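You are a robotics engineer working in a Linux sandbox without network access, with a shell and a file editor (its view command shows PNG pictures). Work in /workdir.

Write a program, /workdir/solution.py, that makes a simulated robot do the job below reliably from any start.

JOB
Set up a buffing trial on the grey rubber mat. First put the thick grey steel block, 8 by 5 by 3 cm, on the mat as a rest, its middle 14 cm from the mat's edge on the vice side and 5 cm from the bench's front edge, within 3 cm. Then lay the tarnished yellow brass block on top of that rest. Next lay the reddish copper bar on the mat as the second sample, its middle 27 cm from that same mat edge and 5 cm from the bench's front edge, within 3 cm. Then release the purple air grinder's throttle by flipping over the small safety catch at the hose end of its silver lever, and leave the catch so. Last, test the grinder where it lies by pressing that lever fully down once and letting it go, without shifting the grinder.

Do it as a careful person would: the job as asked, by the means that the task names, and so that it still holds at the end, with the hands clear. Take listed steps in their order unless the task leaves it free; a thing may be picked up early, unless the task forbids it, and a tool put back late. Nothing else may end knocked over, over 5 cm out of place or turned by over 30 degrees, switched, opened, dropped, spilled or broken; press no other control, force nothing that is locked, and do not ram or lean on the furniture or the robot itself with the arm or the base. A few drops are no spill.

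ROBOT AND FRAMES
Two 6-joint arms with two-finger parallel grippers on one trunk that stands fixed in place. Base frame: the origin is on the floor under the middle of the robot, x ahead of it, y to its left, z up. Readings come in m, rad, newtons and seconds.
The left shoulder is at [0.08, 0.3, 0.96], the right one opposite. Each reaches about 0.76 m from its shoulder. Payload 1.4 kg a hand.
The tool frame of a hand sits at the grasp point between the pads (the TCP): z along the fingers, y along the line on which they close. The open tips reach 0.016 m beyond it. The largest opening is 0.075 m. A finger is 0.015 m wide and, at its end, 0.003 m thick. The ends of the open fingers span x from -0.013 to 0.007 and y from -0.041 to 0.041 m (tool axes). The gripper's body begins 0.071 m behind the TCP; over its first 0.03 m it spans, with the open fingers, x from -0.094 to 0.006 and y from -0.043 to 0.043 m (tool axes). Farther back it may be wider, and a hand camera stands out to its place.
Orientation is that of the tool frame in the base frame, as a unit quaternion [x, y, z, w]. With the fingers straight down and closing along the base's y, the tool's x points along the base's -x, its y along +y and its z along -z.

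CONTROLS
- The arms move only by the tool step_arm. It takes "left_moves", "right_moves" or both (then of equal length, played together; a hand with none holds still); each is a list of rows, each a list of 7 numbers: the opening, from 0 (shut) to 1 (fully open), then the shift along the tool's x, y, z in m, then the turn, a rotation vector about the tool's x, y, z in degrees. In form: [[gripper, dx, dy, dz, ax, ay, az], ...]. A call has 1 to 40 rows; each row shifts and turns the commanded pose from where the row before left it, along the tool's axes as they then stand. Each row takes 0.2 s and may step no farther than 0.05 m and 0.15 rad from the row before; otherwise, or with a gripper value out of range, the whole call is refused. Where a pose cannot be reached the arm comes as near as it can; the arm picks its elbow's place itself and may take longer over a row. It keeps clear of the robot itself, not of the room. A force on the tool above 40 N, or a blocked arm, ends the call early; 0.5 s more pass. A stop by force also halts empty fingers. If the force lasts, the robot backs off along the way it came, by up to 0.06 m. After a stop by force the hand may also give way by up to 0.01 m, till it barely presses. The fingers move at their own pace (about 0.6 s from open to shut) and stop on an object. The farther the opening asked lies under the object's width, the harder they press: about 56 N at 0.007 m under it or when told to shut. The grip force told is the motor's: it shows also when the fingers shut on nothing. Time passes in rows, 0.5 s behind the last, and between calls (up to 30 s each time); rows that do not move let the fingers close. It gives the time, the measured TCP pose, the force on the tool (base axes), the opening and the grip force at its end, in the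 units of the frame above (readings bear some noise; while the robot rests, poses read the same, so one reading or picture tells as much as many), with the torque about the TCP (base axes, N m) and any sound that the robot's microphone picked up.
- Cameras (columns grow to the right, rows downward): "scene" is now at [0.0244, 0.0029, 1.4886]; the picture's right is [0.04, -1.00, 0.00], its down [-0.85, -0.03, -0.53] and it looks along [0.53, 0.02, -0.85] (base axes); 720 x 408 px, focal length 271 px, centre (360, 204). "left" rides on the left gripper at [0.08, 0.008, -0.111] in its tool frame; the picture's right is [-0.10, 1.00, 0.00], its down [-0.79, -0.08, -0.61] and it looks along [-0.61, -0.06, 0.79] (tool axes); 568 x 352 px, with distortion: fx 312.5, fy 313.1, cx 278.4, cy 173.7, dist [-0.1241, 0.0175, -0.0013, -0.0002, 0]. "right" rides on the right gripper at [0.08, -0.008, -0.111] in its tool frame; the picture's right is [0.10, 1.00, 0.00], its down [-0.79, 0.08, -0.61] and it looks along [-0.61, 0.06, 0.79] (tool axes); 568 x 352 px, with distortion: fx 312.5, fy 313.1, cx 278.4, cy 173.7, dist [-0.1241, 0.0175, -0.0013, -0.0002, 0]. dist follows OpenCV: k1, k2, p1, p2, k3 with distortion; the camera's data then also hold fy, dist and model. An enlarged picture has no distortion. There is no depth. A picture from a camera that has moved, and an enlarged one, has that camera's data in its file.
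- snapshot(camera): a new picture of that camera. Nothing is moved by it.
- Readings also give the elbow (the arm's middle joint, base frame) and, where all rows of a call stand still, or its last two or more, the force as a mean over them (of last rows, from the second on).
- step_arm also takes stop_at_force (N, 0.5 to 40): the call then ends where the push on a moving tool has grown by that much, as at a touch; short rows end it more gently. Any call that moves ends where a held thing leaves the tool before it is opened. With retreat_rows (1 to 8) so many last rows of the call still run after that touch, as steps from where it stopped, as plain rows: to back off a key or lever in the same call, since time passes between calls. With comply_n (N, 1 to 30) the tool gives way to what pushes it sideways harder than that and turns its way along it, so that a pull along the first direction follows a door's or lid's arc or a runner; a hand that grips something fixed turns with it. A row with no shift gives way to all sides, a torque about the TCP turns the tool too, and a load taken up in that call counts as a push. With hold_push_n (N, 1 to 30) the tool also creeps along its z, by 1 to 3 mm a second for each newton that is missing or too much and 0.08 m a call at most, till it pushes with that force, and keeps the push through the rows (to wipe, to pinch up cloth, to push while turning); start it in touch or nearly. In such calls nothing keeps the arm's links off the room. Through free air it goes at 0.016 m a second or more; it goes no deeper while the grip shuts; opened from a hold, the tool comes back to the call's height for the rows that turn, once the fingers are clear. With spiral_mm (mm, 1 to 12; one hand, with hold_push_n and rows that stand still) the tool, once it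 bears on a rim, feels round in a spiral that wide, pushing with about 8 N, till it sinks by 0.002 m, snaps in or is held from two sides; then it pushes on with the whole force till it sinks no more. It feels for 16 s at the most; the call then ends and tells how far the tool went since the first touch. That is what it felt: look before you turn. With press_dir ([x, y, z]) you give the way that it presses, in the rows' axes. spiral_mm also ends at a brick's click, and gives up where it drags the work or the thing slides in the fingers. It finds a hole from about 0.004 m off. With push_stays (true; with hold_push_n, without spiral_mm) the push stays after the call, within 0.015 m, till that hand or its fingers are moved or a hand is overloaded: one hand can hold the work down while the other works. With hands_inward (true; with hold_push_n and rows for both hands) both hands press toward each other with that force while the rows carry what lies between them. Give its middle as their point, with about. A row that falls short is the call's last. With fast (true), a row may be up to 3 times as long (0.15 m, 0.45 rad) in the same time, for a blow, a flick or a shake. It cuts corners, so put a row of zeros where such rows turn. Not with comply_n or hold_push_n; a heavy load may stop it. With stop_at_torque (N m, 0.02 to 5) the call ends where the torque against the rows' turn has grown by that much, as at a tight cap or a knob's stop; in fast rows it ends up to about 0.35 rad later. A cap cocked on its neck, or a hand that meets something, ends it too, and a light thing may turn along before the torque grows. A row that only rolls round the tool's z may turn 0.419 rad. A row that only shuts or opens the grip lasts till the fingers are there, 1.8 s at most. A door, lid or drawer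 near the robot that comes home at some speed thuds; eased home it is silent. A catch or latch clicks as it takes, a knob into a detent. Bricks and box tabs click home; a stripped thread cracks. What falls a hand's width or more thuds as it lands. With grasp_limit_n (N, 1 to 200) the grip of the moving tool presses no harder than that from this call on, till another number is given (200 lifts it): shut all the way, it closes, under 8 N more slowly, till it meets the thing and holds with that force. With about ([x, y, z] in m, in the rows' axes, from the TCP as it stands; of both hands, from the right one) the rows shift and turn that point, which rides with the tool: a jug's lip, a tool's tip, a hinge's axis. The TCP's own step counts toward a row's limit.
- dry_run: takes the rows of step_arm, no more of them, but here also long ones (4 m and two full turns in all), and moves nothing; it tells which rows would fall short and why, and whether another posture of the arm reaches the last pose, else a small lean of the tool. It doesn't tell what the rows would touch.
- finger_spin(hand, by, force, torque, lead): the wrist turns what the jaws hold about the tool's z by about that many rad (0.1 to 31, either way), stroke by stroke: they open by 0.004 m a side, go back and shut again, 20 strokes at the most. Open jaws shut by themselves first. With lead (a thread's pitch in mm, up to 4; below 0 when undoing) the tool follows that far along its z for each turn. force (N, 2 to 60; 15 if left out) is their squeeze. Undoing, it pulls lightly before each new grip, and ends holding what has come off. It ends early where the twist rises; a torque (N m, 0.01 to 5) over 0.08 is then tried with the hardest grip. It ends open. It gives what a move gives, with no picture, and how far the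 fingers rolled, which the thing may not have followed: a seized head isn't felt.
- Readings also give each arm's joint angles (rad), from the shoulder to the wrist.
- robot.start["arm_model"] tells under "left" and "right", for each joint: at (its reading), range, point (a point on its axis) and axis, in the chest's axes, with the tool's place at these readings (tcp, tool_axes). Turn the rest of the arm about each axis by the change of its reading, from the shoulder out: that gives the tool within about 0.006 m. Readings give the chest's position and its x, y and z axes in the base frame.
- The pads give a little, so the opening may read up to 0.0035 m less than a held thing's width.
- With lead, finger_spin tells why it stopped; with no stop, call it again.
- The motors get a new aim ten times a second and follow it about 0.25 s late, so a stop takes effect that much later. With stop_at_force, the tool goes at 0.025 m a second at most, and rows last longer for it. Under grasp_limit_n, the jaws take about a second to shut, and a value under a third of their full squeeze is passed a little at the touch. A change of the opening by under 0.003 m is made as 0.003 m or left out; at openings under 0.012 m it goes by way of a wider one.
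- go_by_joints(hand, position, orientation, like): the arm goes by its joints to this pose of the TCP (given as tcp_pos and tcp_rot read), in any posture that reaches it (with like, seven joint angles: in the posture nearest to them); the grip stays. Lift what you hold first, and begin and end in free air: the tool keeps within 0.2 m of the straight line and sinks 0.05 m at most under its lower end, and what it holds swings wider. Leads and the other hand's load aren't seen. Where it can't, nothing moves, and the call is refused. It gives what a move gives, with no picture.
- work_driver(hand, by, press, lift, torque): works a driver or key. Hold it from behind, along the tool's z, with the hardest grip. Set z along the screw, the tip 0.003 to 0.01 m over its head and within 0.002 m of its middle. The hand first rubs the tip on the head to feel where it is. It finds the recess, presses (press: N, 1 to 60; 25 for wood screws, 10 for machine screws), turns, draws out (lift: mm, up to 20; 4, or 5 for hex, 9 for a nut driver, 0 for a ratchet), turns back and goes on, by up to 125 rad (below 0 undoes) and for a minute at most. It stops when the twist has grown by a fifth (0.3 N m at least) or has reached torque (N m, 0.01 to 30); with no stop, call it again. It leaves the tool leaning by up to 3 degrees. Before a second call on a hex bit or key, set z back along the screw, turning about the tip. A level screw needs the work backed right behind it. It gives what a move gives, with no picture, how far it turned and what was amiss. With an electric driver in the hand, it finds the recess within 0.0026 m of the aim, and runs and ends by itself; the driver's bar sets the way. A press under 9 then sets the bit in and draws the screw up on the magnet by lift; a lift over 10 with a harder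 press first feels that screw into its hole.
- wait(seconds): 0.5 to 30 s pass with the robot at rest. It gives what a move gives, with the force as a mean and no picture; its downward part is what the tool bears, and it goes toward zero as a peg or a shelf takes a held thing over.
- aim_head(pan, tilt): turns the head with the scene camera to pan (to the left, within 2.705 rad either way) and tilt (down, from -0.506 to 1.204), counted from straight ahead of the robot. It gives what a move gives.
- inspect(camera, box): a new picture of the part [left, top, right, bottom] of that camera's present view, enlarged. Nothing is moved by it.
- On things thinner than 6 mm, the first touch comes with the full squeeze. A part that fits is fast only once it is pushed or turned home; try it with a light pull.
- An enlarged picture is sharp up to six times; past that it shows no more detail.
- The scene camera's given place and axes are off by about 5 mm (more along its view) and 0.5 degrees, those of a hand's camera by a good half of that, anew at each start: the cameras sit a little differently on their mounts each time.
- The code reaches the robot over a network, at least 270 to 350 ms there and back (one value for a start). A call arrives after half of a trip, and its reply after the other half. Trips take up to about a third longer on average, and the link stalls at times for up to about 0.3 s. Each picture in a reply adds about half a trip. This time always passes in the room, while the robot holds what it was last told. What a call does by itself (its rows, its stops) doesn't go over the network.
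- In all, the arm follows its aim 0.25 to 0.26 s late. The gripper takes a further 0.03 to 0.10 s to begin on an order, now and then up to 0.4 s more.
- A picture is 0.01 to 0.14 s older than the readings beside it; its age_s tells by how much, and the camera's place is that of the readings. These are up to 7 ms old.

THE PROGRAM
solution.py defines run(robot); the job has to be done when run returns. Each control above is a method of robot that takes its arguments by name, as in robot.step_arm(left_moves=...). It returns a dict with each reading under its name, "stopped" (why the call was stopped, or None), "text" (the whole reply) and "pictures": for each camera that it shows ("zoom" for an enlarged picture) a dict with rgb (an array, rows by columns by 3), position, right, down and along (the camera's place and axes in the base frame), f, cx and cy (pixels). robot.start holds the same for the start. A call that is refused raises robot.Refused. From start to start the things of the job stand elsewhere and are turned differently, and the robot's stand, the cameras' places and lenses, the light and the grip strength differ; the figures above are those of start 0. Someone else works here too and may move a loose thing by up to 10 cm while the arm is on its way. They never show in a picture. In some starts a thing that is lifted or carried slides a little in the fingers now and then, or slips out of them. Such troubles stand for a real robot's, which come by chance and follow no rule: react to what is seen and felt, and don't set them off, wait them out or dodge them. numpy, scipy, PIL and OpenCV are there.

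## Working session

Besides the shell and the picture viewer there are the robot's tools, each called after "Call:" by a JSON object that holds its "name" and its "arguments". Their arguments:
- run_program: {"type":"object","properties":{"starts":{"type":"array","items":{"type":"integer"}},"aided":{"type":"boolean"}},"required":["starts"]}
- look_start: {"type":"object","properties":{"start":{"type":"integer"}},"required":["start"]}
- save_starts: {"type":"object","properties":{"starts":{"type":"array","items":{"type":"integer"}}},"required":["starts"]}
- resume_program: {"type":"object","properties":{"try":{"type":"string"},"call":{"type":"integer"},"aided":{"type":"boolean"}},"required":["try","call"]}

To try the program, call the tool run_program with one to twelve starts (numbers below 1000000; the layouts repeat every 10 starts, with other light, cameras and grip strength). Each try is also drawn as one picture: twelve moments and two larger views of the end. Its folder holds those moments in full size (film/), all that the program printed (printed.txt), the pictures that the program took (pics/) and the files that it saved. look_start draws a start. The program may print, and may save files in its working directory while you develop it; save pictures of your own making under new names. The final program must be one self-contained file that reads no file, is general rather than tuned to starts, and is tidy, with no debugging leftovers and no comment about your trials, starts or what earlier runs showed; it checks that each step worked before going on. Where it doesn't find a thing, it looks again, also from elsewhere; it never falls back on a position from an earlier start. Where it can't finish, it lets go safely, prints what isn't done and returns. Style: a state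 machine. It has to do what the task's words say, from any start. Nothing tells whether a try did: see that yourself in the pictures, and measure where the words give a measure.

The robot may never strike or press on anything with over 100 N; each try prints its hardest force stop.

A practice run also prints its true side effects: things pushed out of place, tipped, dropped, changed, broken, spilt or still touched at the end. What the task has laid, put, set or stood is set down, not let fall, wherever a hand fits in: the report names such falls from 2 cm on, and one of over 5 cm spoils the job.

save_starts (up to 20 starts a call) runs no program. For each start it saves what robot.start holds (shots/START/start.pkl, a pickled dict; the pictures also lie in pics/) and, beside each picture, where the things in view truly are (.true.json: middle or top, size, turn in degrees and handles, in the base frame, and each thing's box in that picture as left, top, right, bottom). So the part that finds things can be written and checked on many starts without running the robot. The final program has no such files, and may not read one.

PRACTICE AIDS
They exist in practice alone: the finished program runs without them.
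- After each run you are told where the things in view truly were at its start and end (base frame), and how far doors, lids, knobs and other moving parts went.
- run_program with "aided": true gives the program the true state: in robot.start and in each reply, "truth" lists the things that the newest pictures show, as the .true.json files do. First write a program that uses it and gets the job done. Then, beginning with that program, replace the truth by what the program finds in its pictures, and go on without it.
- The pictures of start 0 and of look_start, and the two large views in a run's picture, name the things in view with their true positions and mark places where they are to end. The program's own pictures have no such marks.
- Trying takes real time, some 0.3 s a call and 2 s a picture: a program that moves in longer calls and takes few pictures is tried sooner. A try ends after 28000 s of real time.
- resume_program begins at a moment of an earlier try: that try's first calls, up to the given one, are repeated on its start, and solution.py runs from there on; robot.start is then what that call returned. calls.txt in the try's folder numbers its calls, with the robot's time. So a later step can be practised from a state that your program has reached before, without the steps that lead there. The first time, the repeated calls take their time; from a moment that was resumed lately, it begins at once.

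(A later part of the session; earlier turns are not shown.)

View /tmp/a.png

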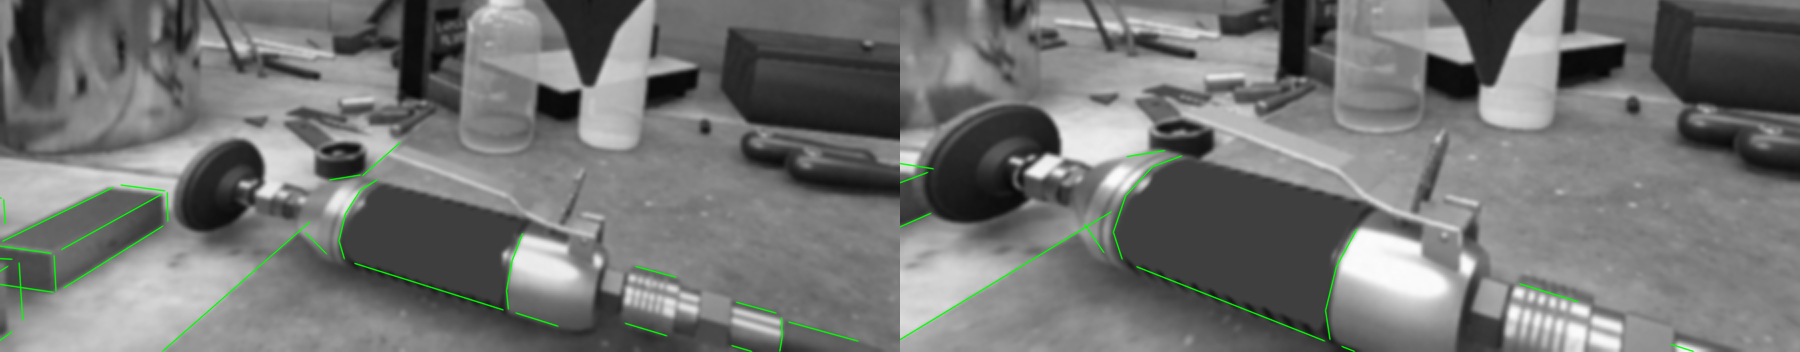

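```bash
cd /workdir && ls src dev runs && wc -l src/*.py && cat src/a_head.py src/b_view.py
```

```text
dev:
base.py
build.sh
dbg.py
draw.py
kin.py
mont.py
pics.py
py.sh
show.py
t_plan.py
util.py

runs:
002_start5
003_start0
004_start0
005_start5
006_start20
006_start21
006_start22
006_start23
006_start24
006_start25
006_start26
006_start27
006_start28
006_start29
007_start2
008_start2
009_start2
010_start2

src:
a_head.py
b_view.py
c_find.py
d_body.py
e_arm.py
f_bench.py
g_sight.py
h_plan.py
j_job.py
  115 src/a_head.py
  152 src/b_view.py
  251 src/c_find.py
  150 src/d_body.py
  115 src/e_arm.py
  192 src/f_bench.py
  138 src/g_sight.py
  202 src/h_plan.py
  139 src/j_job.py
 1454 total
"""Sets up a buffing trial: steel rest, brass block, copper bar, safety catch, throttle test.

The head camera finds the things on the bench. Before each contact, the hand's own camera is
matched to them, which tells how far the hand truly is from its readings.
"""
import itertools
from dataclasses import dataclass, field, replace

import cv2
import numpy as np
from scipy import ndimage
from scipy.optimize import least_squares
from scipy.sparse.csgraph import dijkstra
from scipy.spatial.transform import Rotation

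BENCH_Z = 0.88
MAT_Z = BENCH_Z + 0.008
UP = np.array([0.0, 0.0, 1.0])
SIZES = {"steel": (0.08, 0.05, 0.03), "brass": (0.06, 0.03, 0.02), "copper": (0.09, 0.025, 0.016)}
DENSITIES = {"steel": 7850, "brass": 8500, "copper": 8900}


# ---------------------------------------------------------------- geometry

def turn(vector):
    """Rotation matrix of a rotation vector (rad); a stack of vectors gives a stack."""
    return Rotation.from_rotvec(vector).as_matrix()


def turn_vector(matrix):
    return Rotation.from_matrix(matrix).as_rotvec()


def yawed(angle):
    return turn(np.multiply.outer(angle, UP))


def unit(vector):
    return vector / np.linalg.norm(vector, axis=-1, keepdims=True)


def wrap(angle, period=2 * np.pi):
    return (angle + period / 2) % period - period / 2


@dataclass
class Pose:
    """A place and its axes (the columns of R)."""
    p: np.ndarray
    R: np.ndarray

    def __matmul__(self, other):
        return Pose(self.p + self.R @ other.p, self.R @ other.R)

    def inverse(self):
        return Pose(-self.R.T @ self.p, self.R.T)

    def to_world(self, points):
        return np.asarray(points) @ self.R.T + self.p

    def to_local(self, points):
        return (np.asarray(points) - self.p) @ self.R

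    def moved(self, shift):
        return Pose(self.p + shift, self.R)

    def nudged(self, step, about):
        """Shifted by step[:3] and turned by step[3:] about a point, in the world's axes."""
        spin = cv2.Rodrigues(np.asarray(step[3:], float))[0]
        return Pose(about + spin @ (self.p - about) + step[:3], spin @ self.R)

    @property
    def yaw(self):
        return np.arctan2(self.R[1, 0], self.R[0, 0])


@dataclass
class Box:
    pose: Pose
    size: np.ndarray

    SIGNS = np.array(list(itertools.product((-1, 1), repeat=3)))

    @property
    def top(self):
        return self.pose.p[2] + self.size[2] / 2

    @property
    def bottom(self):
        return self.pose.p[2] - self.size[2] / 2

    def corners(self):
        return self.pose.to_world(self.SIGNS * self.size / 2)

    def distance(self, points):
        over = np.abs(self.pose.to_local(points)) - self.size / 2
        return np.linalg.norm(np.maximum(over, 0), axis=-1) + np.minimum(over.max(axis=-1), 0)

    def edges(self, eye):
        """The edges seen from eye, and for each how far it can be trusted."""
        half = self.size / 2
        local_eye = self.pose.to_local(eye)
        found, weights = [], []
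        for along in range(3):
            a, b = (along + 1) % 3, (along + 2) % 3
            for sa, sb in itertools.product((-1, 1), repeat=2):
                facing = int(sa * local_eye[a] > half[a]) + int(sb * local_eye[b] > half[b])
                if facing:
                    ends = np.zeros((2, 3))
                    ends[:, along] = -0.88 * half[along], 0.88 * half[along]
                    ends[:, a], ends[:, b] = sa * (half[a] - 0.0004), sb * (half[b] - 0.0004)
                    found.append(self.pose.to_world(ends))
                    weights.append(1.0 if facing == 1 else 0.35)
        return np.array(found), np.array(weights)


# ---------------------------------------------------------------- pictures

class View:
    """A picture without distortion and the place of its camera."""

    def __init__(self, picture):
        self.rgb = np.asarray(picture["rgb"])
        self.f = picture["f"]
        self.centre = np.array([picture["cx"], picture["cy"]]) - 0.5
        axes = np.column_stack([picture[key] for key in ("right", "down", "along")])
        self.pose = Pose(np.array(picture["position"], float), Rotation.from_matrix(axes).as_matrix())
        self.shape = np.array(self.rgb.shape[1::-1])
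        self.hidden = np.zeros(self.rgb.shape[:2], np.float32)
        logs = np.log(cv2.GaussianBlur(self.rgb.astype(np.float32), (0, 0), 0.9) + 12)
        red, green, blue = np.moveaxis(logs, 2, 0)
        self.tones = np.dstack([(red + 2 * green + blue) / 4, red - green, green - blue])
        weighted = without_ribs(self.tones) * np.float32([1, 2.5, 2])
        self.slopes = cv2.Sobel(weighted, -1, 1, 0) / 8, cv2.Sobel(weighted, -1, 0, 1) / 8

    def project(self, points, pose=None):
        local = (pose or self.pose).to_local(points)
        return self.centre + self.f * local[..., :2] / np.maximum(local[..., 2:], 1e-3)

    def rays(self, pixels):
        flat = (np.asarray(pixels, float) - self.centre) / self.f
        return np.concatenate([flat, np.ones(flat.shape[:-1] + (1,))], axis=-1) @ self.pose.R.T

    def on_level(self, pixels, z):
        rays = self.rays(pixels)
        return self.pose.p + rays * (z - self.pose.p[2]) / rays[..., 2:]

    def shows(self, pixels, border=2):
        inside = ((pixels > border) & (pixels < self.shape - 1 - border)).all(axis=-1)
        return inside & (sample(self.hidden, pixels) < 0.5)

    def hide(self, points, grow=3):
        """Marks the outline of a convex body as telling nothing about what lies behind."""
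        hull = cv2.convexHull(np.clip(self.project(points), -5000, 5000).astype(np.int32))
        cv2.fillConvexPoly(self.hidden, hull, 1.0)
        if grow:
            cv2.polylines(self.hidden, [hull], True, 1.0, 2 * grow)

    def slope_across(self, pixels, normals):
        return sum(sample(self.slopes[k], pixels) * normals[..., k, None] for k in range(2))


def without_ribs(tones):
    """The tones with the purple sleeve painted over evenly, since its ribs look all alike."""
    purple = ((tones[..., 1] > 0.09) & (tones[..., 2] < -0.12)).astype(np.uint8)
    count, labels, stats, _ = cv2.connectedComponentsWithStats(cv2.dilate(purple, np.ones((7, 7), np.uint8)))
    if count < 2:
        return tones
    sleeve = (labels == 1 + stats[1:, cv2.CC_STAT_AREA].argmax()) & (purple > 0)
    if sleeve.sum() < 150:
        return tones
    gap = 2 * int(np.sqrt(sleeve.sum()) / 10) + 3
    cover = cv2.morphologyEx(sleeve.astype(np.float32), cv2.MORPH_CLOSE, cv2.getStructuringElement(cv2.MORPH_ELLIPSE, (gap, gap)))
    cover = cv2.GaussianBlur(cv2.erode(cover, np.ones((3, 3), np.uint8)), (0, 0), 0.9)[..., None]
    return tones * (1 - cover) + np.median(tones[sleeve], axis=0) * cover


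def sample(image, pixels):
    """The image's values at any array of pixel places."""
    flat = np.asarray(pixels, np.float32).reshape(-1, 2)
    count = len(flat)
    grid = np.resize(flat, (-(-count // 1024), 1024, 2)) if count > 1024 else flat[None]
    values = cv2.remap(image, grid, None, cv2.INTER_LINEAR, borderMode=cv2.BORDER_REPLICATE)
    return values.reshape((-1,) + image.shape[2:])[:count].reshape(np.shape(pixels)[:-1] + image.shape[2:])


def firmness(slope):
    """0 for no edge, near 1 for a clear one."""
    strength = (slope ** 2).sum(axis=-1)
    return strength / (strength + 0.03 ** 2)


def trace_edge(view, ends, reach):
    """Seeks the straight edge near a line of pixels: two points on it, as shares of the line and
    pixels, its normal and its firmness; None if too little of the line is in view."""
    length = np.linalg.norm(ends[1] - ends[0])
    if not 5 < length < 5000:
        return None
    shares = np.linspace(0, 1, int(np.clip(length / 2, 8, 60)))
    normal = (ends[1] - ends[0])[::-1] * (-1, 1) / length
    points = ends[0] + shares[:, None] * (ends[1] - ends[0])
    seen = view.shows(points)
    if seen.sum() < 6:
        return None
    shares, points = shares[seen], points[seen]
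    offsets = np.arange(-2 * reach, 2 * reach + 1) / 2
    slopes = view.slope_across(points[:, None] + offsets[:, None] * normal, normal)
    first, last = np.meshgrid(*[np.arange(len(offsets))] * 2, indexing="ij")
    blend = (shares - shares[0]) / (shares[-1] - shares[0])
    index = np.rint(first[..., None] * (1 - blend) + last[..., None] * blend).astype(int)
    along = slopes[np.arange(len(points)), index]
    parts = np.stack([part.mean(axis=2) for part in np.array_split(along, 3, axis=2)], axis=2)
    size = np.sqrt(np.linalg.norm(parts, axis=-1)).mean(axis=-1)
    size *= 1 - 0.15 * (offsets[first] ** 2 + offsets[last] ** 2) / reach ** 2
    size[np.abs(offsets[first] - offsets[last]) > 1 + 0.15 * length * (shares[-1] - shares[0])] = 0
    i, j = np.unravel_index(size.argmax(), size.shape)
    found = np.array([points[0] + offsets[i] * normal, points[-1] + offsets[j] * normal])
    cover = min(1.0, length * (shares[-1] - shares[0]) / 40)
    return shares[[0, -1]], found, normal, firmness(parts[i, j]).mean() * np.sqrt(cover)


def fit_edges(view, lines, weights, camera_at, spread, start, reaches):
    """Finds the parameters for which the camera pose camera_at(parameters) lays the 3D lines on
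    the picture's edges; spread is how far each may be expected to lie from zero."""
    state = np.array(start, float)
    for reach in reaches:
        pose = camera_at(state)
        points, pixels, normals, trust = [], [], [], []
        for line, weight in zip(lines, weights):
            traced = trace_edge(view, view.project(line, pose), reach)
            if traced:
                shares, found, normal, firm = traced
                depth = pose.to_local(line)[:, 2]
                shares = shares / depth[1] / (shares / depth[1] + (1 - shares) / depth[0])
                points += list(line[0] + shares[:, None] * (line[1] - line[0]))
                pixels += list(found)
                normals += [normal] * 2
                trust += [weight * firm] * 2
        if not points:
            break
        points, pixels, normals, trust = map(np.array, (points, pixels, normals, trust))
        soft = max(0.8, reach / 3)

        def misses(scaled):
            off = ((view.project(points, camera_at(scaled * spread)) - pixels) * normals).sum(axis=1)
            off = np.sign(off) * soft * np.sqrt(np.log1p((off / soft) ** 2))
            return np.r_[off * trust / 0.6, scaled]

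        state = least_squares(misses, state / spread, method="lm", max_nfev=120).x * spread
    return state


def edge_support(view, lines, weights, pose=None):
    """How firmly the picture shows these lines (0 to 1), and which share of them is in view."""
    firm = seen = whole = 0.0
    for ends, weight in zip(view.project(lines, pose), weights):
        length = np.linalg.norm(ends[1] - ends[0])
        points = np.linspace(ends[0], ends[1], 12)
        normal = (ends[1] - ends[0])[::-1] * (-1, 1) / max(length, 1e-6)
        slopes = view.slope_across(points + np.array([-1, 0, 1])[:, None, None] * normal, normal)
        shown = view.shows(points).reshape(3, 4).all(axis=1)
        best = firmness(slopes.reshape(3, 3, 4, 3).mean(axis=2)).max(axis=0)
        firm += weight * length * (best * shown).mean()
        seen += weight * length * shown.mean()
        whole += weight * length
    return firm / max(seen, 1e-6), seen / max(whole, 1e-6)
```

```bash
cd /workdir && cat src/c_find.py
```

```text
# ---------------------------------------------------------------- finding things

# Colours as (red over green, green over blue) in log steps from the mat's grey, and their spread.
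COLOURS = {"steel": ((0.035, 0.02), (0.04, 0.05)), "brass": ((0.25, 0.66), (0.10, 0.20)),
           "copper": ((0.42, 0.34), (0.16, 0.11)), "purple": ((0.36, -0.24), (0.17, 0.12)),
           "blue": ((-0.28, -0.52), (0.13, 0.18))}
USUAL_GREY = np.array([-0.05, -0.04])

# The grinder's frame: on its axis amid the purple sleeve, x toward the disc, z up.
AXIS_Z = MAT_Z + 0.021
# Pairs of (x, radius): hose, ferrule, coupler, housing, sleeve, nose; and where the colour changes.
GRINDER_FLANKS = (((-0.185, 0.006), (-0.159, 0.006)), ((-0.154, 0.008), (-0.138, 0.008)),
                  ((-0.112, 0.0113), (-0.094, 0.0113)), ((-0.066, 0.0197), (-0.046, 0.0197)),
                  ((-0.04, 0.02), (0.0, 0.02)), ((0.0, 0.02), (0.04, 0.02)), ((0.057, 0.0197), (0.074, 0.0135)))
GRINDER_RINGS = ((-0.156, 0.007), (-0.0435, 0.0197), (0.0435, 0.02))


def likeness(tones, name, grey):
    mean, spread = COLOURS[name]
    return np.exp(-0.5 * (((tones[..., 1:] - grey - mean) / spread) ** 2).sum(axis=-1))


def flat_pose(x, y, z, yaw):
    return Pose(np.array([x, y, z], float), yawed(yaw))


def level_grid(frame, xs, ys):
    return frame.to_world(np.stack(np.meshgrid(xs, ys, [0.0], indexing="ij"), axis=-1)[:, :, 0])


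def span_box(frame, xs, ys, zs):
    """The box between these bounds of a frame."""
    bounds = np.array([xs, ys, zs], float)
    return Box(frame.moved(frame.R @ bounds.mean(axis=1)), bounds[:, 1] - bounds[:, 0])


def split(lines, weights, longest=0.05):
    """Cuts lines into pieces no longer than this."""
    parts, shares = [], []
    for (a, b), weight in zip(lines, weights):
        points = np.linspace(a, b, 2 + int(np.linalg.norm(b - a) / longest))
        parts += list(zip(points, points[1:]))
        shares += [weight] * (len(points) - 1)
    return np.array(parts).reshape(-1, 2, 3), np.array(shares)


def fit_flat(view, pose, outline, reaches, spread=(0.01, 0.01, 1e-5, 0.15)):
    """Shifts and turns a thing on its level until its outline lies on the picture's edges."""
    for stage in (reaches[:1], reaches[1:]):
        def moved(state):
            return pose.nudged(np.r_[state[:3], 0, 0, state[3]], pose.p)
        seen_from = pose.inverse() @ view.pose
        lines, weights = outline(seen_from.p)
        pose = moved(fit_edges(view, lines, weights, lambda state: moved(state).inverse() @ view.pose,
                               np.array(spread), np.zeros(4), stage))
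    lines, weights = outline(pose.to_local(view.pose.p))
    return (pose, *edge_support(view, pose.to_world(lines), weights))


def find_mat_corner(view):
    """The mat's front corner on the vice side: wood beside grey, and a dark drop before both."""
    step, best = 0.004, (0.0, None)
    xs, ys = np.arange(0.2, 1.1, step), np.arange(-0.8, 0.8, step)
    for yaw in np.radians(np.arange(-30, 31, 1.5)):
        grid = level_grid(flat_pose(0, 0, MAT_Z, yaw), xs, ys)
        pixels = view.project(grid)
        tones, shown = sample(view.tones, pixels), view.shows(pixels)
        warmth, light = tones[..., 1] + tones[..., 2], tones[..., 0]
        side = np.clip(np.gradient(warmth, axis=1) / 0.125, -1, 1) * shown
        front = np.clip(ndimage.correlate1d(light, [-1, 0, 0, 1, 0], axis=0) / 0.6, -1, 1) * shown
        side = ndimage.uniform_filter1d(side, 70, axis=0, mode="constant", origin=-35)
        front = ndimage.uniform_filter1d(front, 120, axis=1, mode="constant", origin=20)
        score = np.minimum(side, front) + (side + front) / 2
        if score.max() > best[0]:
            best = score.max(), Pose(grid[np.unravel_index(score.argmax(), score.shape)], yawed(yaw))
    return best[1] if best[0] > 0.8 else None


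def mat_outline(eye):
    """The edges at the mat's corner, in its frame; the foot of a side counts where that is seen."""
    lines = [[(0.005, 0, 0), (0.3, 0, 0)], [(0, -0.005, 0), (0, -0.4, 0)]]
    if eye[1] > 0.25 * eye[2]:
        lines.append([(0.005, 0, BENCH_Z - MAT_Z), (0.3, 0, BENCH_Z - MAT_Z)])
    return split(np.array(lines), np.ones(len(lines)), 0.06)


def find_bench_frame(view, mat):
    """On the bench's front edge in line with the mat's side: x into the bench, y toward the vice."""
    bench = mat.moved((BENCH_Z - MAT_Z) * UP)
    ys, offsets = np.arange(0.005, 0.2, 0.002), np.arange(-0.04, 0.015, 0.0005)
    best = (0.0, None)
    for yaw in np.radians(np.arange(-4, 4.1, 0.25)):
        frame = Pose(bench.p, yawed(bench.yaw + yaw))
        light = sample(view.tones, view.project(level_grid(frame, offsets, ys)))[..., 0]
        rise = np.clip(light[6:] - light[:-6], -0.5, 0.5).mean(axis=1)
        if rise.max() > best[0]:
            best = rise.max(), frame.moved(frame.R[:, 0] * offsets[3 + rise.argmax()])
    return best[1] if best[0] > 0.1 else None


def resting_sizes(name):
    """A piece's sizes as it may rest: flat first, then on its side, then on its end."""
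    a, b, c = SIZES[name]
    return [np.array(size) for size in ((a, b, c), (a, c, b), (b, c, a))]


def top_candidates(view, name, size, level, centre, radius, grey, count=5):
    """The poses at which a top face of this size and colour shows best."""
    step = 0.0015
    ticks = np.arange(-radius - 0.05, radius + 0.05, step)
    cells = np.rint(size[:2] / step).astype(int)
    found = []
    for yaw in np.radians(np.arange(0, 90, 6)):
        frame = flat_pose(*centre[:2], level + size[2], yaw)
        grid = level_grid(frame, ticks, ticks)
        pixels = view.project(grid)
        tones = cv2.GaussianBlur(sample(view.tones, pixels), (0, 0), 0.8)
        colour = (likeness(tones, name, grey) * view.shows(pixels)).astype(np.float32)
        slopes = [np.gradient(tones * np.float32([1, 2.5, 2]), axis=axis) for axis in (0, 1)]
        for quarter, shape in enumerate((cells, cells[::-1])):
            sides = []
            for axis in (0, 1):
                window = np.ones(2, int)
                window[axis] = shape[1 - axis] // 3
                firm = firmness(cv2.blur(slopes[axis], tuple(window.tolist())) * 0.7)
                window[axis] = 2 * shape[1 - axis] // 3
                firm = ndimage.maximum_filter1d(cv2.blur(firm, tuple(window.tolist())), 3, axis=axis)
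                sides += [np.roll(firm, sign * (shape[axis] // 2), axis) for sign in (-1, 1)]
            inner = cv2.blur(colour, tuple((shape[::-1] - 3).tolist()))
            score = (np.mean(sides, axis=0) + np.sort(sides, axis=0)[1]) * (0.15 + inner)
            score *= np.hypot(ticks[:, None], ticks) < radius
            for _ in range(2):
                i, j = np.unravel_index(score.argmax(), score.shape)
                place = grid[i, j] - UP * size[2] / 2
                found.append((score[i, j], Pose(place, yawed(yaw + quarter * np.pi / 2))))
                score[max(i - 12, 0):i + 12, max(j - 12, 0):j + 12] = 0
    chosen = []
    for _, pose in sorted(found, key=lambda entry: -entry[0]):
        if all(np.linalg.norm(pose.p - other.p) > 0.008 or abs(wrap(pose.yaw - other.yaw, np.pi)) > 0.25
               for other in chosen):
            chosen.append(pose)
    return chosen[:count]


def colour_support(view, name, box, grey):
    """How much of the box's outline the piece's colour fills, and how much it spills around it."""
    hull = cv2.convexHull(view.project(box.corners()).astype(np.float32))[:, 0]
    rim = np.concatenate([np.linspace(a, b, 6, endpoint=False) for a, b in zip(hull, np.roll(hull, 1, 0))])
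    middle = view.project(box.pose.p)
    shares = []
    for scales in ((0.25, 0.5, 0.7, 0.85), (1.2, 1.35)):
        pixels = middle + np.array(scales)[:, None, None] * (rim - middle)
        shown = view.shows(pixels)
        shares.append((likeness(sample(view.tones, pixels), name, grey) * shown).sum() / max(shown.sum(), 1))
    return shares


def fit_piece(view, name, box, grey, reaches=(5, 3, 2), **options):
    """The box drawn onto the picture's edges, and how well it then fits (0 to 1)."""
    shape = Box(flat_pose(0, 0, 0, 0), box.size)
    pose, firm, seen = fit_flat(view, box.pose, shape.edges, reaches, **options)
    box = Box(pose, box.size)
    inside, around = colour_support(view, name, box, grey)
    spill = 0.0 if name == "steel" else around
    return box, firm * min(1.0, seen / 0.6) * min(1.0, 0.4 + 1.5 * inside) * (1 - 0.6 * spill)


def grinder_outline(eye):
    """Flanks and rings of the grinder as seen from eye, in its frame. The lever hides its top."""
    facing, distance = np.arctan2(eye[2], eye[1]), max(np.hypot(eye[1], eye[2]), 0.03)
    lines = []
    for (x0, r0), (x1, r1) in GRINDER_FLANKS:
        for angle in facing + np.array([-1, 1]) * np.arccos(r0 / distance):
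            if np.sin(angle) < 0.5 or not -0.08 < x0 < 0.03:
                lines.append([(x, r * np.cos(angle), r * np.sin(angle)) for x, r in ((x0, r0), (x1, r1))])
    for x, r in GRINDER_RINGS:
        angles = facing + np.linspace(-0.85, 0.85, 5 if r > 0.01 else 3) * np.arccos(r / distance)
        ring = np.column_stack([np.full(len(angles), x), r * np.cos(angles), r * np.sin(angles)])
        lines += [[a, b] for a, b in zip(ring, ring[1:]) if a[2] + b[2] < 0.036 or x > 0]
    return np.array(lines), np.ones(len(lines))


def find_sleeve(view, bench, grey):
    """The purple sleeve's rough pose; x points to the end without the red hose."""
    xs, ys = np.arange(0.0, 0.45, 0.001), np.arange(-0.6, 0.3, 0.001)
    grid = level_grid(bench.moved((AXIS_Z - BENCH_Z) * UP), xs, ys)
    pixels = view.project(grid)
    tones = sample(view.tones, pixels)
    purple = (tones[..., 1] - grey[0] > 0.1) & (tones[..., 2] - grey[1] < -0.07) & view.shows(pixels)
    labels, count = ndimage.label(ndimage.binary_opening(ndimage.binary_closing(purple, iterations=4), iterations=4))
    if not count:
        return None
    points = grid[labels == 1 + np.argmax(np.bincount(labels.ravel())[1:])]
    if not 1500 < len(points) < 8000:
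        return None
    axis = np.linalg.svd(points - points.mean(axis=0), full_matrices=False)[2][0]
    reds = []
    for sign in (1, -1):
        frame = Pose(points.mean(axis=0), yawed(np.arctan2(sign * axis[1], sign * axis[0])))
        behind = level_grid(frame, np.arange(-0.26, -0.15, 0.002), np.arange(-0.05, 0.05, 0.002))
        tones = sample(view.tones, view.project(behind))
        reds.append((((tones[..., 1] - grey[0] > 0.5) & (tones[..., 2] - grey[1] < 0.25)).mean(), sign, frame))
    return max(reds)[2]


def vice_boxes(vice):
    """The vice, in a frame on the bench under the middle of its base plate's front edge."""
    return [span_box(vice, *bounds) for bounds in (
        ((0.0, 0.125), (-0.09, 0.09), (0.0, 0.021)),
        ((0.035, 0.07), (-0.083, 0.083), (0.0, 0.032)),
        ((0.0, 0.173), (-0.047, 0.047), (0.0, 0.116)),
        ((-0.066, 0.03), (-0.067, 0.067), (0.07, 0.154)),
        ((0.03, 0.075), (-0.06, 0.06), (0.07, 0.14)),
        ((-0.045, 0.005), (-0.025, 0.025), (0.1, 0.163)),
        ((-0.115, -0.04), (-0.066, 0.066), (-0.02, 0.135)),
        ((-0.15, -0.1), (-0.03, 0.09), (-0.05, 0.075)))]


def grinder_boxes(grinder):
    """Body, lever, catch, spindle, disc and the first stretch of the hose."""
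    return [span_box(grinder, *bounds) for bounds in (
        ((-0.082, 0.078), (-0.02, 0.02), (-0.02, 0.02)),
        ((-0.077, 0.03), (-0.008, 0.008), (0.02, 0.043)),
        ((-0.07, -0.04), (-0.006, 0.006), (0.02, 0.052)),
        ((0.078, 0.12), (-0.01, 0.01), (-0.01, 0.01)),
        ((0.12, 0.14), (-0.026, 0.026), (-0.026, 0.026)),
        ((-0.33, -0.082), (-0.012, 0.012), (-0.02, 0.011)))]


def vice_outline(_):
    lines = [[(0.005, -0.104, 0.005), (0.18, -0.104, 0.005)], [(0.184, -0.1, 0.005), (0.184, -0.06, 0.005)],
             [(0.08, -0.0455, 0.114), (0.168, -0.0455, 0.114)], [(0.08, 0.0455, 0.114), (0.168, 0.0455, 0.114)],
             [(0.171, -0.04, 0.114), (0.171, 0.04, 0.114)], [(-0.062, -0.06, 0.143), (-0.062, 0.06, 0.143)]]
    return np.array(lines), np.ones(len(lines))


def find_vice(view, bench, grey):
    """Slides the vice's outline along the bench's front edge to where its blue and its edges show."""
    lines, weights = vice_outline(None)
    paint = np.array([(x, y, z) for x, z in ((-0.085, 0.115), (-0.1, 0.09)) for y in np.linspace(-0.045, 0.045, 7)]
                     + [(x, -0.047, z) for x in (0.09, 0.12, 0.15) for z in (0.05, 0.07, 0.09)])
    best = (0.0, None)
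    for x, y in itertools.product(np.arange(-0.012, 0.013, 0.003), np.arange(0.15, 0.7, 0.002)):
        vice = bench.moved(bench.R @ (x, y, 0))
        blue = likeness(sample(view.tones, view.project(vice.to_world(paint))), "blue", grey).mean()
        if blue > 0.15:
            firm, seen = edge_support(view, vice.to_world(lines), weights)
            best = max(best, (firm * seen * (0.5 + blue), vice), key=lambda entry: entry[0])
    return best[1] if best[0] > 0.3 else None
```

```bash
cd /workdir && cat src/d_body.py src/e_arm.py
```

```text
# ---------------------------------------------------------------- the robot's body

FULL_OPENING = 0.075
TIP = np.array([0.005, 0.0, 0.013])  # the fingers' lowest corner, in the tool frame
# Slices through a finger: z, the x of its slanted edge, its thickness.
FINGER = np.array([[0.013, -0.004, 0.003], [0.002, -0.012, 0.005], [-0.012, -0.024, 0.007],
                   [-0.024, -0.037, 0.012], [-0.036, -0.052, 0.017], [-0.046, -0.070, 0.021],
                   [-0.054, -0.094, 0.024], [-0.071, -0.094, 0.024]])


def aimed(heading, tilt, lean=0.0):
    """Tool axes for fingers that point down, tilted forward along the heading, leaning sideways."""
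    heading, tilt, lean = np.broadcast_arrays(heading, tilt, lean)
    angles = np.stack([heading, lean, np.pi - tilt], axis=-1)
    return Rotation.from_euler("ZXY", angles.reshape(-1, 3)).as_matrix().reshape(heading.shape + (3, 3))


def hand_balls(opening):
    """Balls (x, y, z, radius) that cover the hand, in the tool frame."""
    balls = []
    for z, far, thick in FINGER:
        for x in np.linspace(0.006, far, 2 + int((0.006 - far) / 0.016)):
            for side in (-1, 1):
                balls += [(x, side * (opening / 2 + out), z, 0.0) for out in (0.0, thick)]
    for x, y in itertools.product(np.linspace(-0.094, 0.006, 6), np.linspace(-0.044, 0.044, 5)):
        balls += [(x, y, -0.072, 0.0), (x, y, -0.1, 0.0)]
    balls += [(-0.044, 0, z, 0.032) for z in (-0.12, -0.145)]
    balls += [(x, 0, -0.167, 0.04) for x in (-0.044, -0.09)]
    balls += [(x, 0, -0.128, 0.007) for x in (0.0, 0.02, 0.04, 0.06)]
    balls.append((0.083, 0, -0.128, 0.014))
    return np.array(balls)


def box_balls(box):
    """Points on a box's edges and faces, in the form of hand_balls."""
    steps = [np.linspace(-s / 2, s / 2, 2 + int(s / 0.018)) for s in box.size]
    points = box.pose.to_world(list(itertools.product(*steps)))
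    return np.column_stack([points, np.zeros(len(points))])


class Linkage:
    """Closed-form postures of one arm."""

    STIFFNESS = (80, 80, 80, 10, 10, 10)  # N m per rad

    def __init__(self, model, chest):
        points, axes = np.array(model["point"]) + chest, np.array(model["axis"])
        self.limits = np.array(model["range"])[[1, 3, 4, 5, 6]]
        self.base = np.array([*points[0, :2], points[1, 2]])
        self.offset = np.linalg.norm(points[1] - self.base)
        self.upper, self.fore = np.linalg.norm(np.diff(points[2:5], axis=0), axis=1)
        along = np.linalg.lstsq(np.column_stack([axes[5], -axes[6]]), points[6] - points[5], rcond=None)[0]
        wrist = points[5] + along[0] * axes[5]
        self.link = np.linalg.norm(wrist - points[4])
        self.wrist = np.array(model["tool_axes"]) @ (wrist - model["tcp"] - chest)
        bend = np.arccos(unit(points[3] - points[2]) @ unit(points[4] - points[3]))
        self.crook = model["at"][3] - bend

    def posture(self, p, R):
        """For stacks of tool poses: the spare reach (m, below 0 out of reach), then the angles,
        places and axes of the joints from the shoulder to the roll."""
        wrist = p + R @ self.wrist
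        out = unit((wrist - self.base) * (1, 1, 0))
        across = np.cross(UP, out)
        fingers = R[..., 2]
        aside = (fingers * across).sum(axis=-1)
        flat = unit(fingers - aside[..., None] * across)
        joint = wrist - self.link * flat
        radial = ((joint - self.base) * out).sum(axis=-1) - self.offset
        rise = joint[..., 2] - self.base[2]
        span = np.hypot(radial, rise)
        cosine = (span ** 2 - self.upper ** 2 - self.fore ** 2) / (2 * self.upper * self.fore)
        bend = np.arccos(np.clip(cosine, -1, 1))
        shoulder = np.arctan2(radial, rise) - np.arctan2(self.fore * np.sin(bend),
                                                         self.upper + self.fore * np.cos(bend))
        pitch = np.arctan2((flat * out).sum(axis=-1), flat[..., 2]) % (2 * np.pi)
        level = np.cross(across, flat)
        roll = np.arctan2((R[..., 1] * level).sum(axis=-1), (R[..., 0] * level).sum(axis=-1))
        angles = np.stack([shoulder, bend + self.crook, pitch - shoulder - bend - self.crook,
                           np.pi / 2 + np.arcsin(aside), roll], axis=-1)
        room = np.minimum(angles - self.limits[:, 0], self.limits[:, 1] - angles).min(axis=-1)
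        spare = np.minimum.reduce([self.upper + self.fore - span, 0.15 * room, radial - 0.135])
        root = self.base + self.offset * out
        elbow = root + self.upper * (np.sin(shoulder)[..., None] * out + np.cos(shoulder)[..., None] * UP)
        return spare, angles, (root, elbow, joint, wrist, wrist), (across, across, across, level, fingers)

    def braced(self, pose, push):
        """The command under which the springy joints exert this force (N) at the pose."""
        _, _, places, axes = self.posture(pose.p, pose.R)
        command = pose
        for place, axis, stiffness in reversed(list(zip((self.base, *places), (UP, *axes), self.STIFFNESS))):
            torque = axis @ np.cross(pose.p - place, push)
            command = command.nudged(np.r_[0, 0, 0, axis * torque / stiffness], place)
        return command

    def solve(self, p, R):
        """The spare reach, and the middles of balls that cover the forearm."""
        spare, _, (_, elbow, joint, _, _), _ = self.posture(p, R)
        return spare, np.stack([joint + share * (elbow - joint) for share in (0, 0.2, 0.4, 0.6)], axis=-2)


def clearance(boxes, p, R, balls, forearm=None, doubt=0.0):
    """For stacks of tool poses, the least gap between the balls and the boxes. A doubt about the
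    tool's orientation (rad) takes off more of it the farther a ball is from the fingertips."""
    points = p[:, None] + balls[:, :3] @ R.transpose(0, 2, 1)
    radii = balls[:, 3] + doubt * np.linalg.norm(balls[:, :3], axis=1)
    if forearm is not None:
        points = np.concatenate([points, forearm], axis=1)
        radii = np.r_[radii, [0.045] * forearm.shape[1]]
    gap = np.full(len(p), 0.06)
    for box in boxes:
        near = np.flatnonzero(box.distance(p) < 0.4)
        if len(near):
            gap[near] = np.minimum(gap[near], (box.distance(points[near]) - radii).min(axis=1))
    return gap


def between(a, b, step=0.012, swing=0.07):
    """Evenly spaced poses from a (left out) to b, as stacks of places and axes."""
    spin = turn_vector(b.R @ a.R.T)
    count = int(np.ceil(max(np.linalg.norm(b.p - a.p) / step, np.linalg.norm(spin) / swing, 1)))
    shares = np.arange(1, count + 1)[:, None] / count
    return a.p + shares * (b.p - a.p), turn(shares * spin) @ a.R


def cheapest_route(nodes, costs, passable):
    """The cheapest way from nodes[0] to nodes[1], straightened; legs are tested once they are wanted."""
    costs, tested = costs.copy(), set()
    for _ in range(120):
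        total, before = dijkstra(costs, indices=0, return_predecessors=True)
        if not np.isfinite(total[1]):
            return None
        order = [1]
        while order[0] != 0:
            order.insert(0, before[order[0]])
        legs = set(zip(order, order[1:]))
        blocked = {(a, b) for a, b in legs - tested if not passable(nodes[a], nodes[b])}
        tested |= legs - blocked
        for a, b in blocked:
            costs[a, b] = np.inf
        if not blocked:
            ahead, route = [nodes[k] for k in order], []
            while len(ahead) > 1:
                reach = next(k for k in range(len(ahead) - 1, 0, -1) if k == 1 or passable(ahead[0], ahead[k]))
                ahead = ahead[reach:]
                route.append(ahead[0])
            return route
    return None


# ---------------------------------------------------------------- moving an arm

class Setback(Exception):
    """A step did not go as planned; the state machine looks again and retries."""


class Arm:
    """One arm. Its methods take true poses; `error` is how far these lie from the readings.
    `aim` is the reading asked for, `command` the same with the allowance for the force `push`."""

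    def __init__(self, robot, side):
        self.robot, self.side = robot, side
        self.linkage = Linkage(robot.start["arm_model"][side], np.array(robot.start["chest position"]))
        self.error, self.mount = np.zeros(6), np.zeros(3)
        self.matched = False
        self.take(robot.start)
        self.aim = self.command = self.reading
        self.opening, self.push = self.width, np.zeros(3)

    def take(self, reply):
        def of(key):
            return np.array(reply[f"{self.side}_{key}"], float)
        self.reading = Pose(of("tcp_pos"), Rotation.from_quat(of("tcp_rot")).as_matrix())
        self.width, self.force = float(of("width")), of("ft_force")

    @property
    def pose(self):
        return self.reading.nudged(self.error, self.reading.p)

    def as_read(self, p, R):
        return p - self.error[:3], turn(-self.error[3:]) @ R

    def solve(self, p, R):
        return self.linkage.solve(*self.as_read(p, R))

    def play(self, aims, push=None, **options):
        """Sends these aims as rows, easing to a new push on the way. False if the arm was stopped."""
        pushes = np.linspace(self.push, self.push if push is None else push, len(aims) + 1)[1:]
        steps, last = [], self.command
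        for aim, exerted in zip(aims, pushes):
            for place, axes in zip(*between(last, self.linkage.braced(aim, exerted), 0.04, 0.14)):
                command = Pose(place, axes)
                step = last.inverse() @ command
                row = [self.opening / FULL_OPENING, *step.p.tolist(), *np.degrees(turn_vector(step.R)).tolist()]
                steps.append((row, command, aim, exerted))
                last = command
        for first in range(0, len(steps), 40):
            batch = steps[first:first + 40]
            reply = self.robot.step_arm(**{f"{self.side}_moves": [step[0] for step in batch]}, **options)
            self.take(reply)
            _, self.command, self.aim, self.push = batch[-1]
            if reply["stopped"] or "out of reach" in reply["text"]:
                self.aim = self.command = self.reading
                return False
        return True

    def follow(self, route, step=0.025, **options):
        """Moves through true poses, easing in and out of each leg."""
        aims, last = [], self.aim
        for pose in route:
            goal = Pose(*self.as_read(pose.p, pose.R))
            spin = turn_vector(goal.R @ last.R.T)
            size = max(np.linalg.norm(goal.p - last.p) / step, np.linalg.norm(spin) / min(0.12, 5 * step))
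            paces = np.ones(max(1, int(np.ceil(size + 0.8 * (size > 1)))))
            paces[[0, -1]] = 0.6 if len(paces) > 2 else 1
            for share in np.cumsum(paces) / paces.sum():
                aims.append(Pose(last.p + share * (goal.p - last.p), turn(share * spin) @ last.R))
            last = goal
        if not self.play(aims, **options):
            raise Setback(f"the {self.side} arm was stopped on its way")

    def close_in(self, goal, gain=1.0, step=0.005, **options):
        """Moves on by what the readings still lack of the goal, which works off the joints' lag."""
        lack = np.r_[goal.p - self.pose.p, turn_vector(goal.R @ self.pose.R.T)]
        places, axes = between(self.aim, self.aim.nudged(gain * lack, self.aim.p), step, 0.04)
        if not self.play([Pose(*pose) for pose in zip(places, axes)], **options):
            raise Setback(f"the {self.side} hand met something")

    def settle(self, goal, within=0.0015, tries=3):
        for _ in range(tries):
            miss = np.linalg.norm(goal.p - self.pose.p)
            if miss > 0.03:
                raise Setback(f"the {self.side} hand does not get where it is sent")
            if miss > within:
                self.close_in(goal, 0.8)

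    def approach(self, contact, back=(0.03, 0.008)):
        """Goes in along the fingers, feeling for anything in the way."""
        for distance in back:
            self.close_in(contact.moved(-distance * contact.R[:, 2]), stop_at_force=25)
        self.close_in(contact, stop_at_force=25)
        self.settle(contact, tries=2)

    def relax(self):
        """Lets the push die away, without meaning to move."""
        self.play([self.aim] * (2 + int(np.linalg.norm(self.push))), np.zeros(3))

    def set_opening(self, opening):
        self.opening = float(np.clip(opening, 0, FULL_OPENING))
        self.play([self.aim])

    def parked(self, swing=1.0):
        """A pose drawn back from the bench and swung outward, out of the head camera's way."""
        heading = swing * np.radians(55) * np.sign(self.linkage.base[1])
        place = self.linkage.base + yawed(heading) @ (0.21, 0, 0.10)
        return Pose(place, aimed(heading, np.radians(20)))

    def withdraw(self):
        """The first move, before anything is known: straight back from the bench, up, then aside."""
        self.set_opening(0.03)
        ahead = self.parked(0.0)
        back = Pose(np.array([ahead.p[0], *self.pose.p[1:]]), self.pose.R)
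        self.follow([back, Pose(np.array([*back.p[:2], ahead.p[2]]), ahead.R), self.parked(0.5), self.parked()])
```

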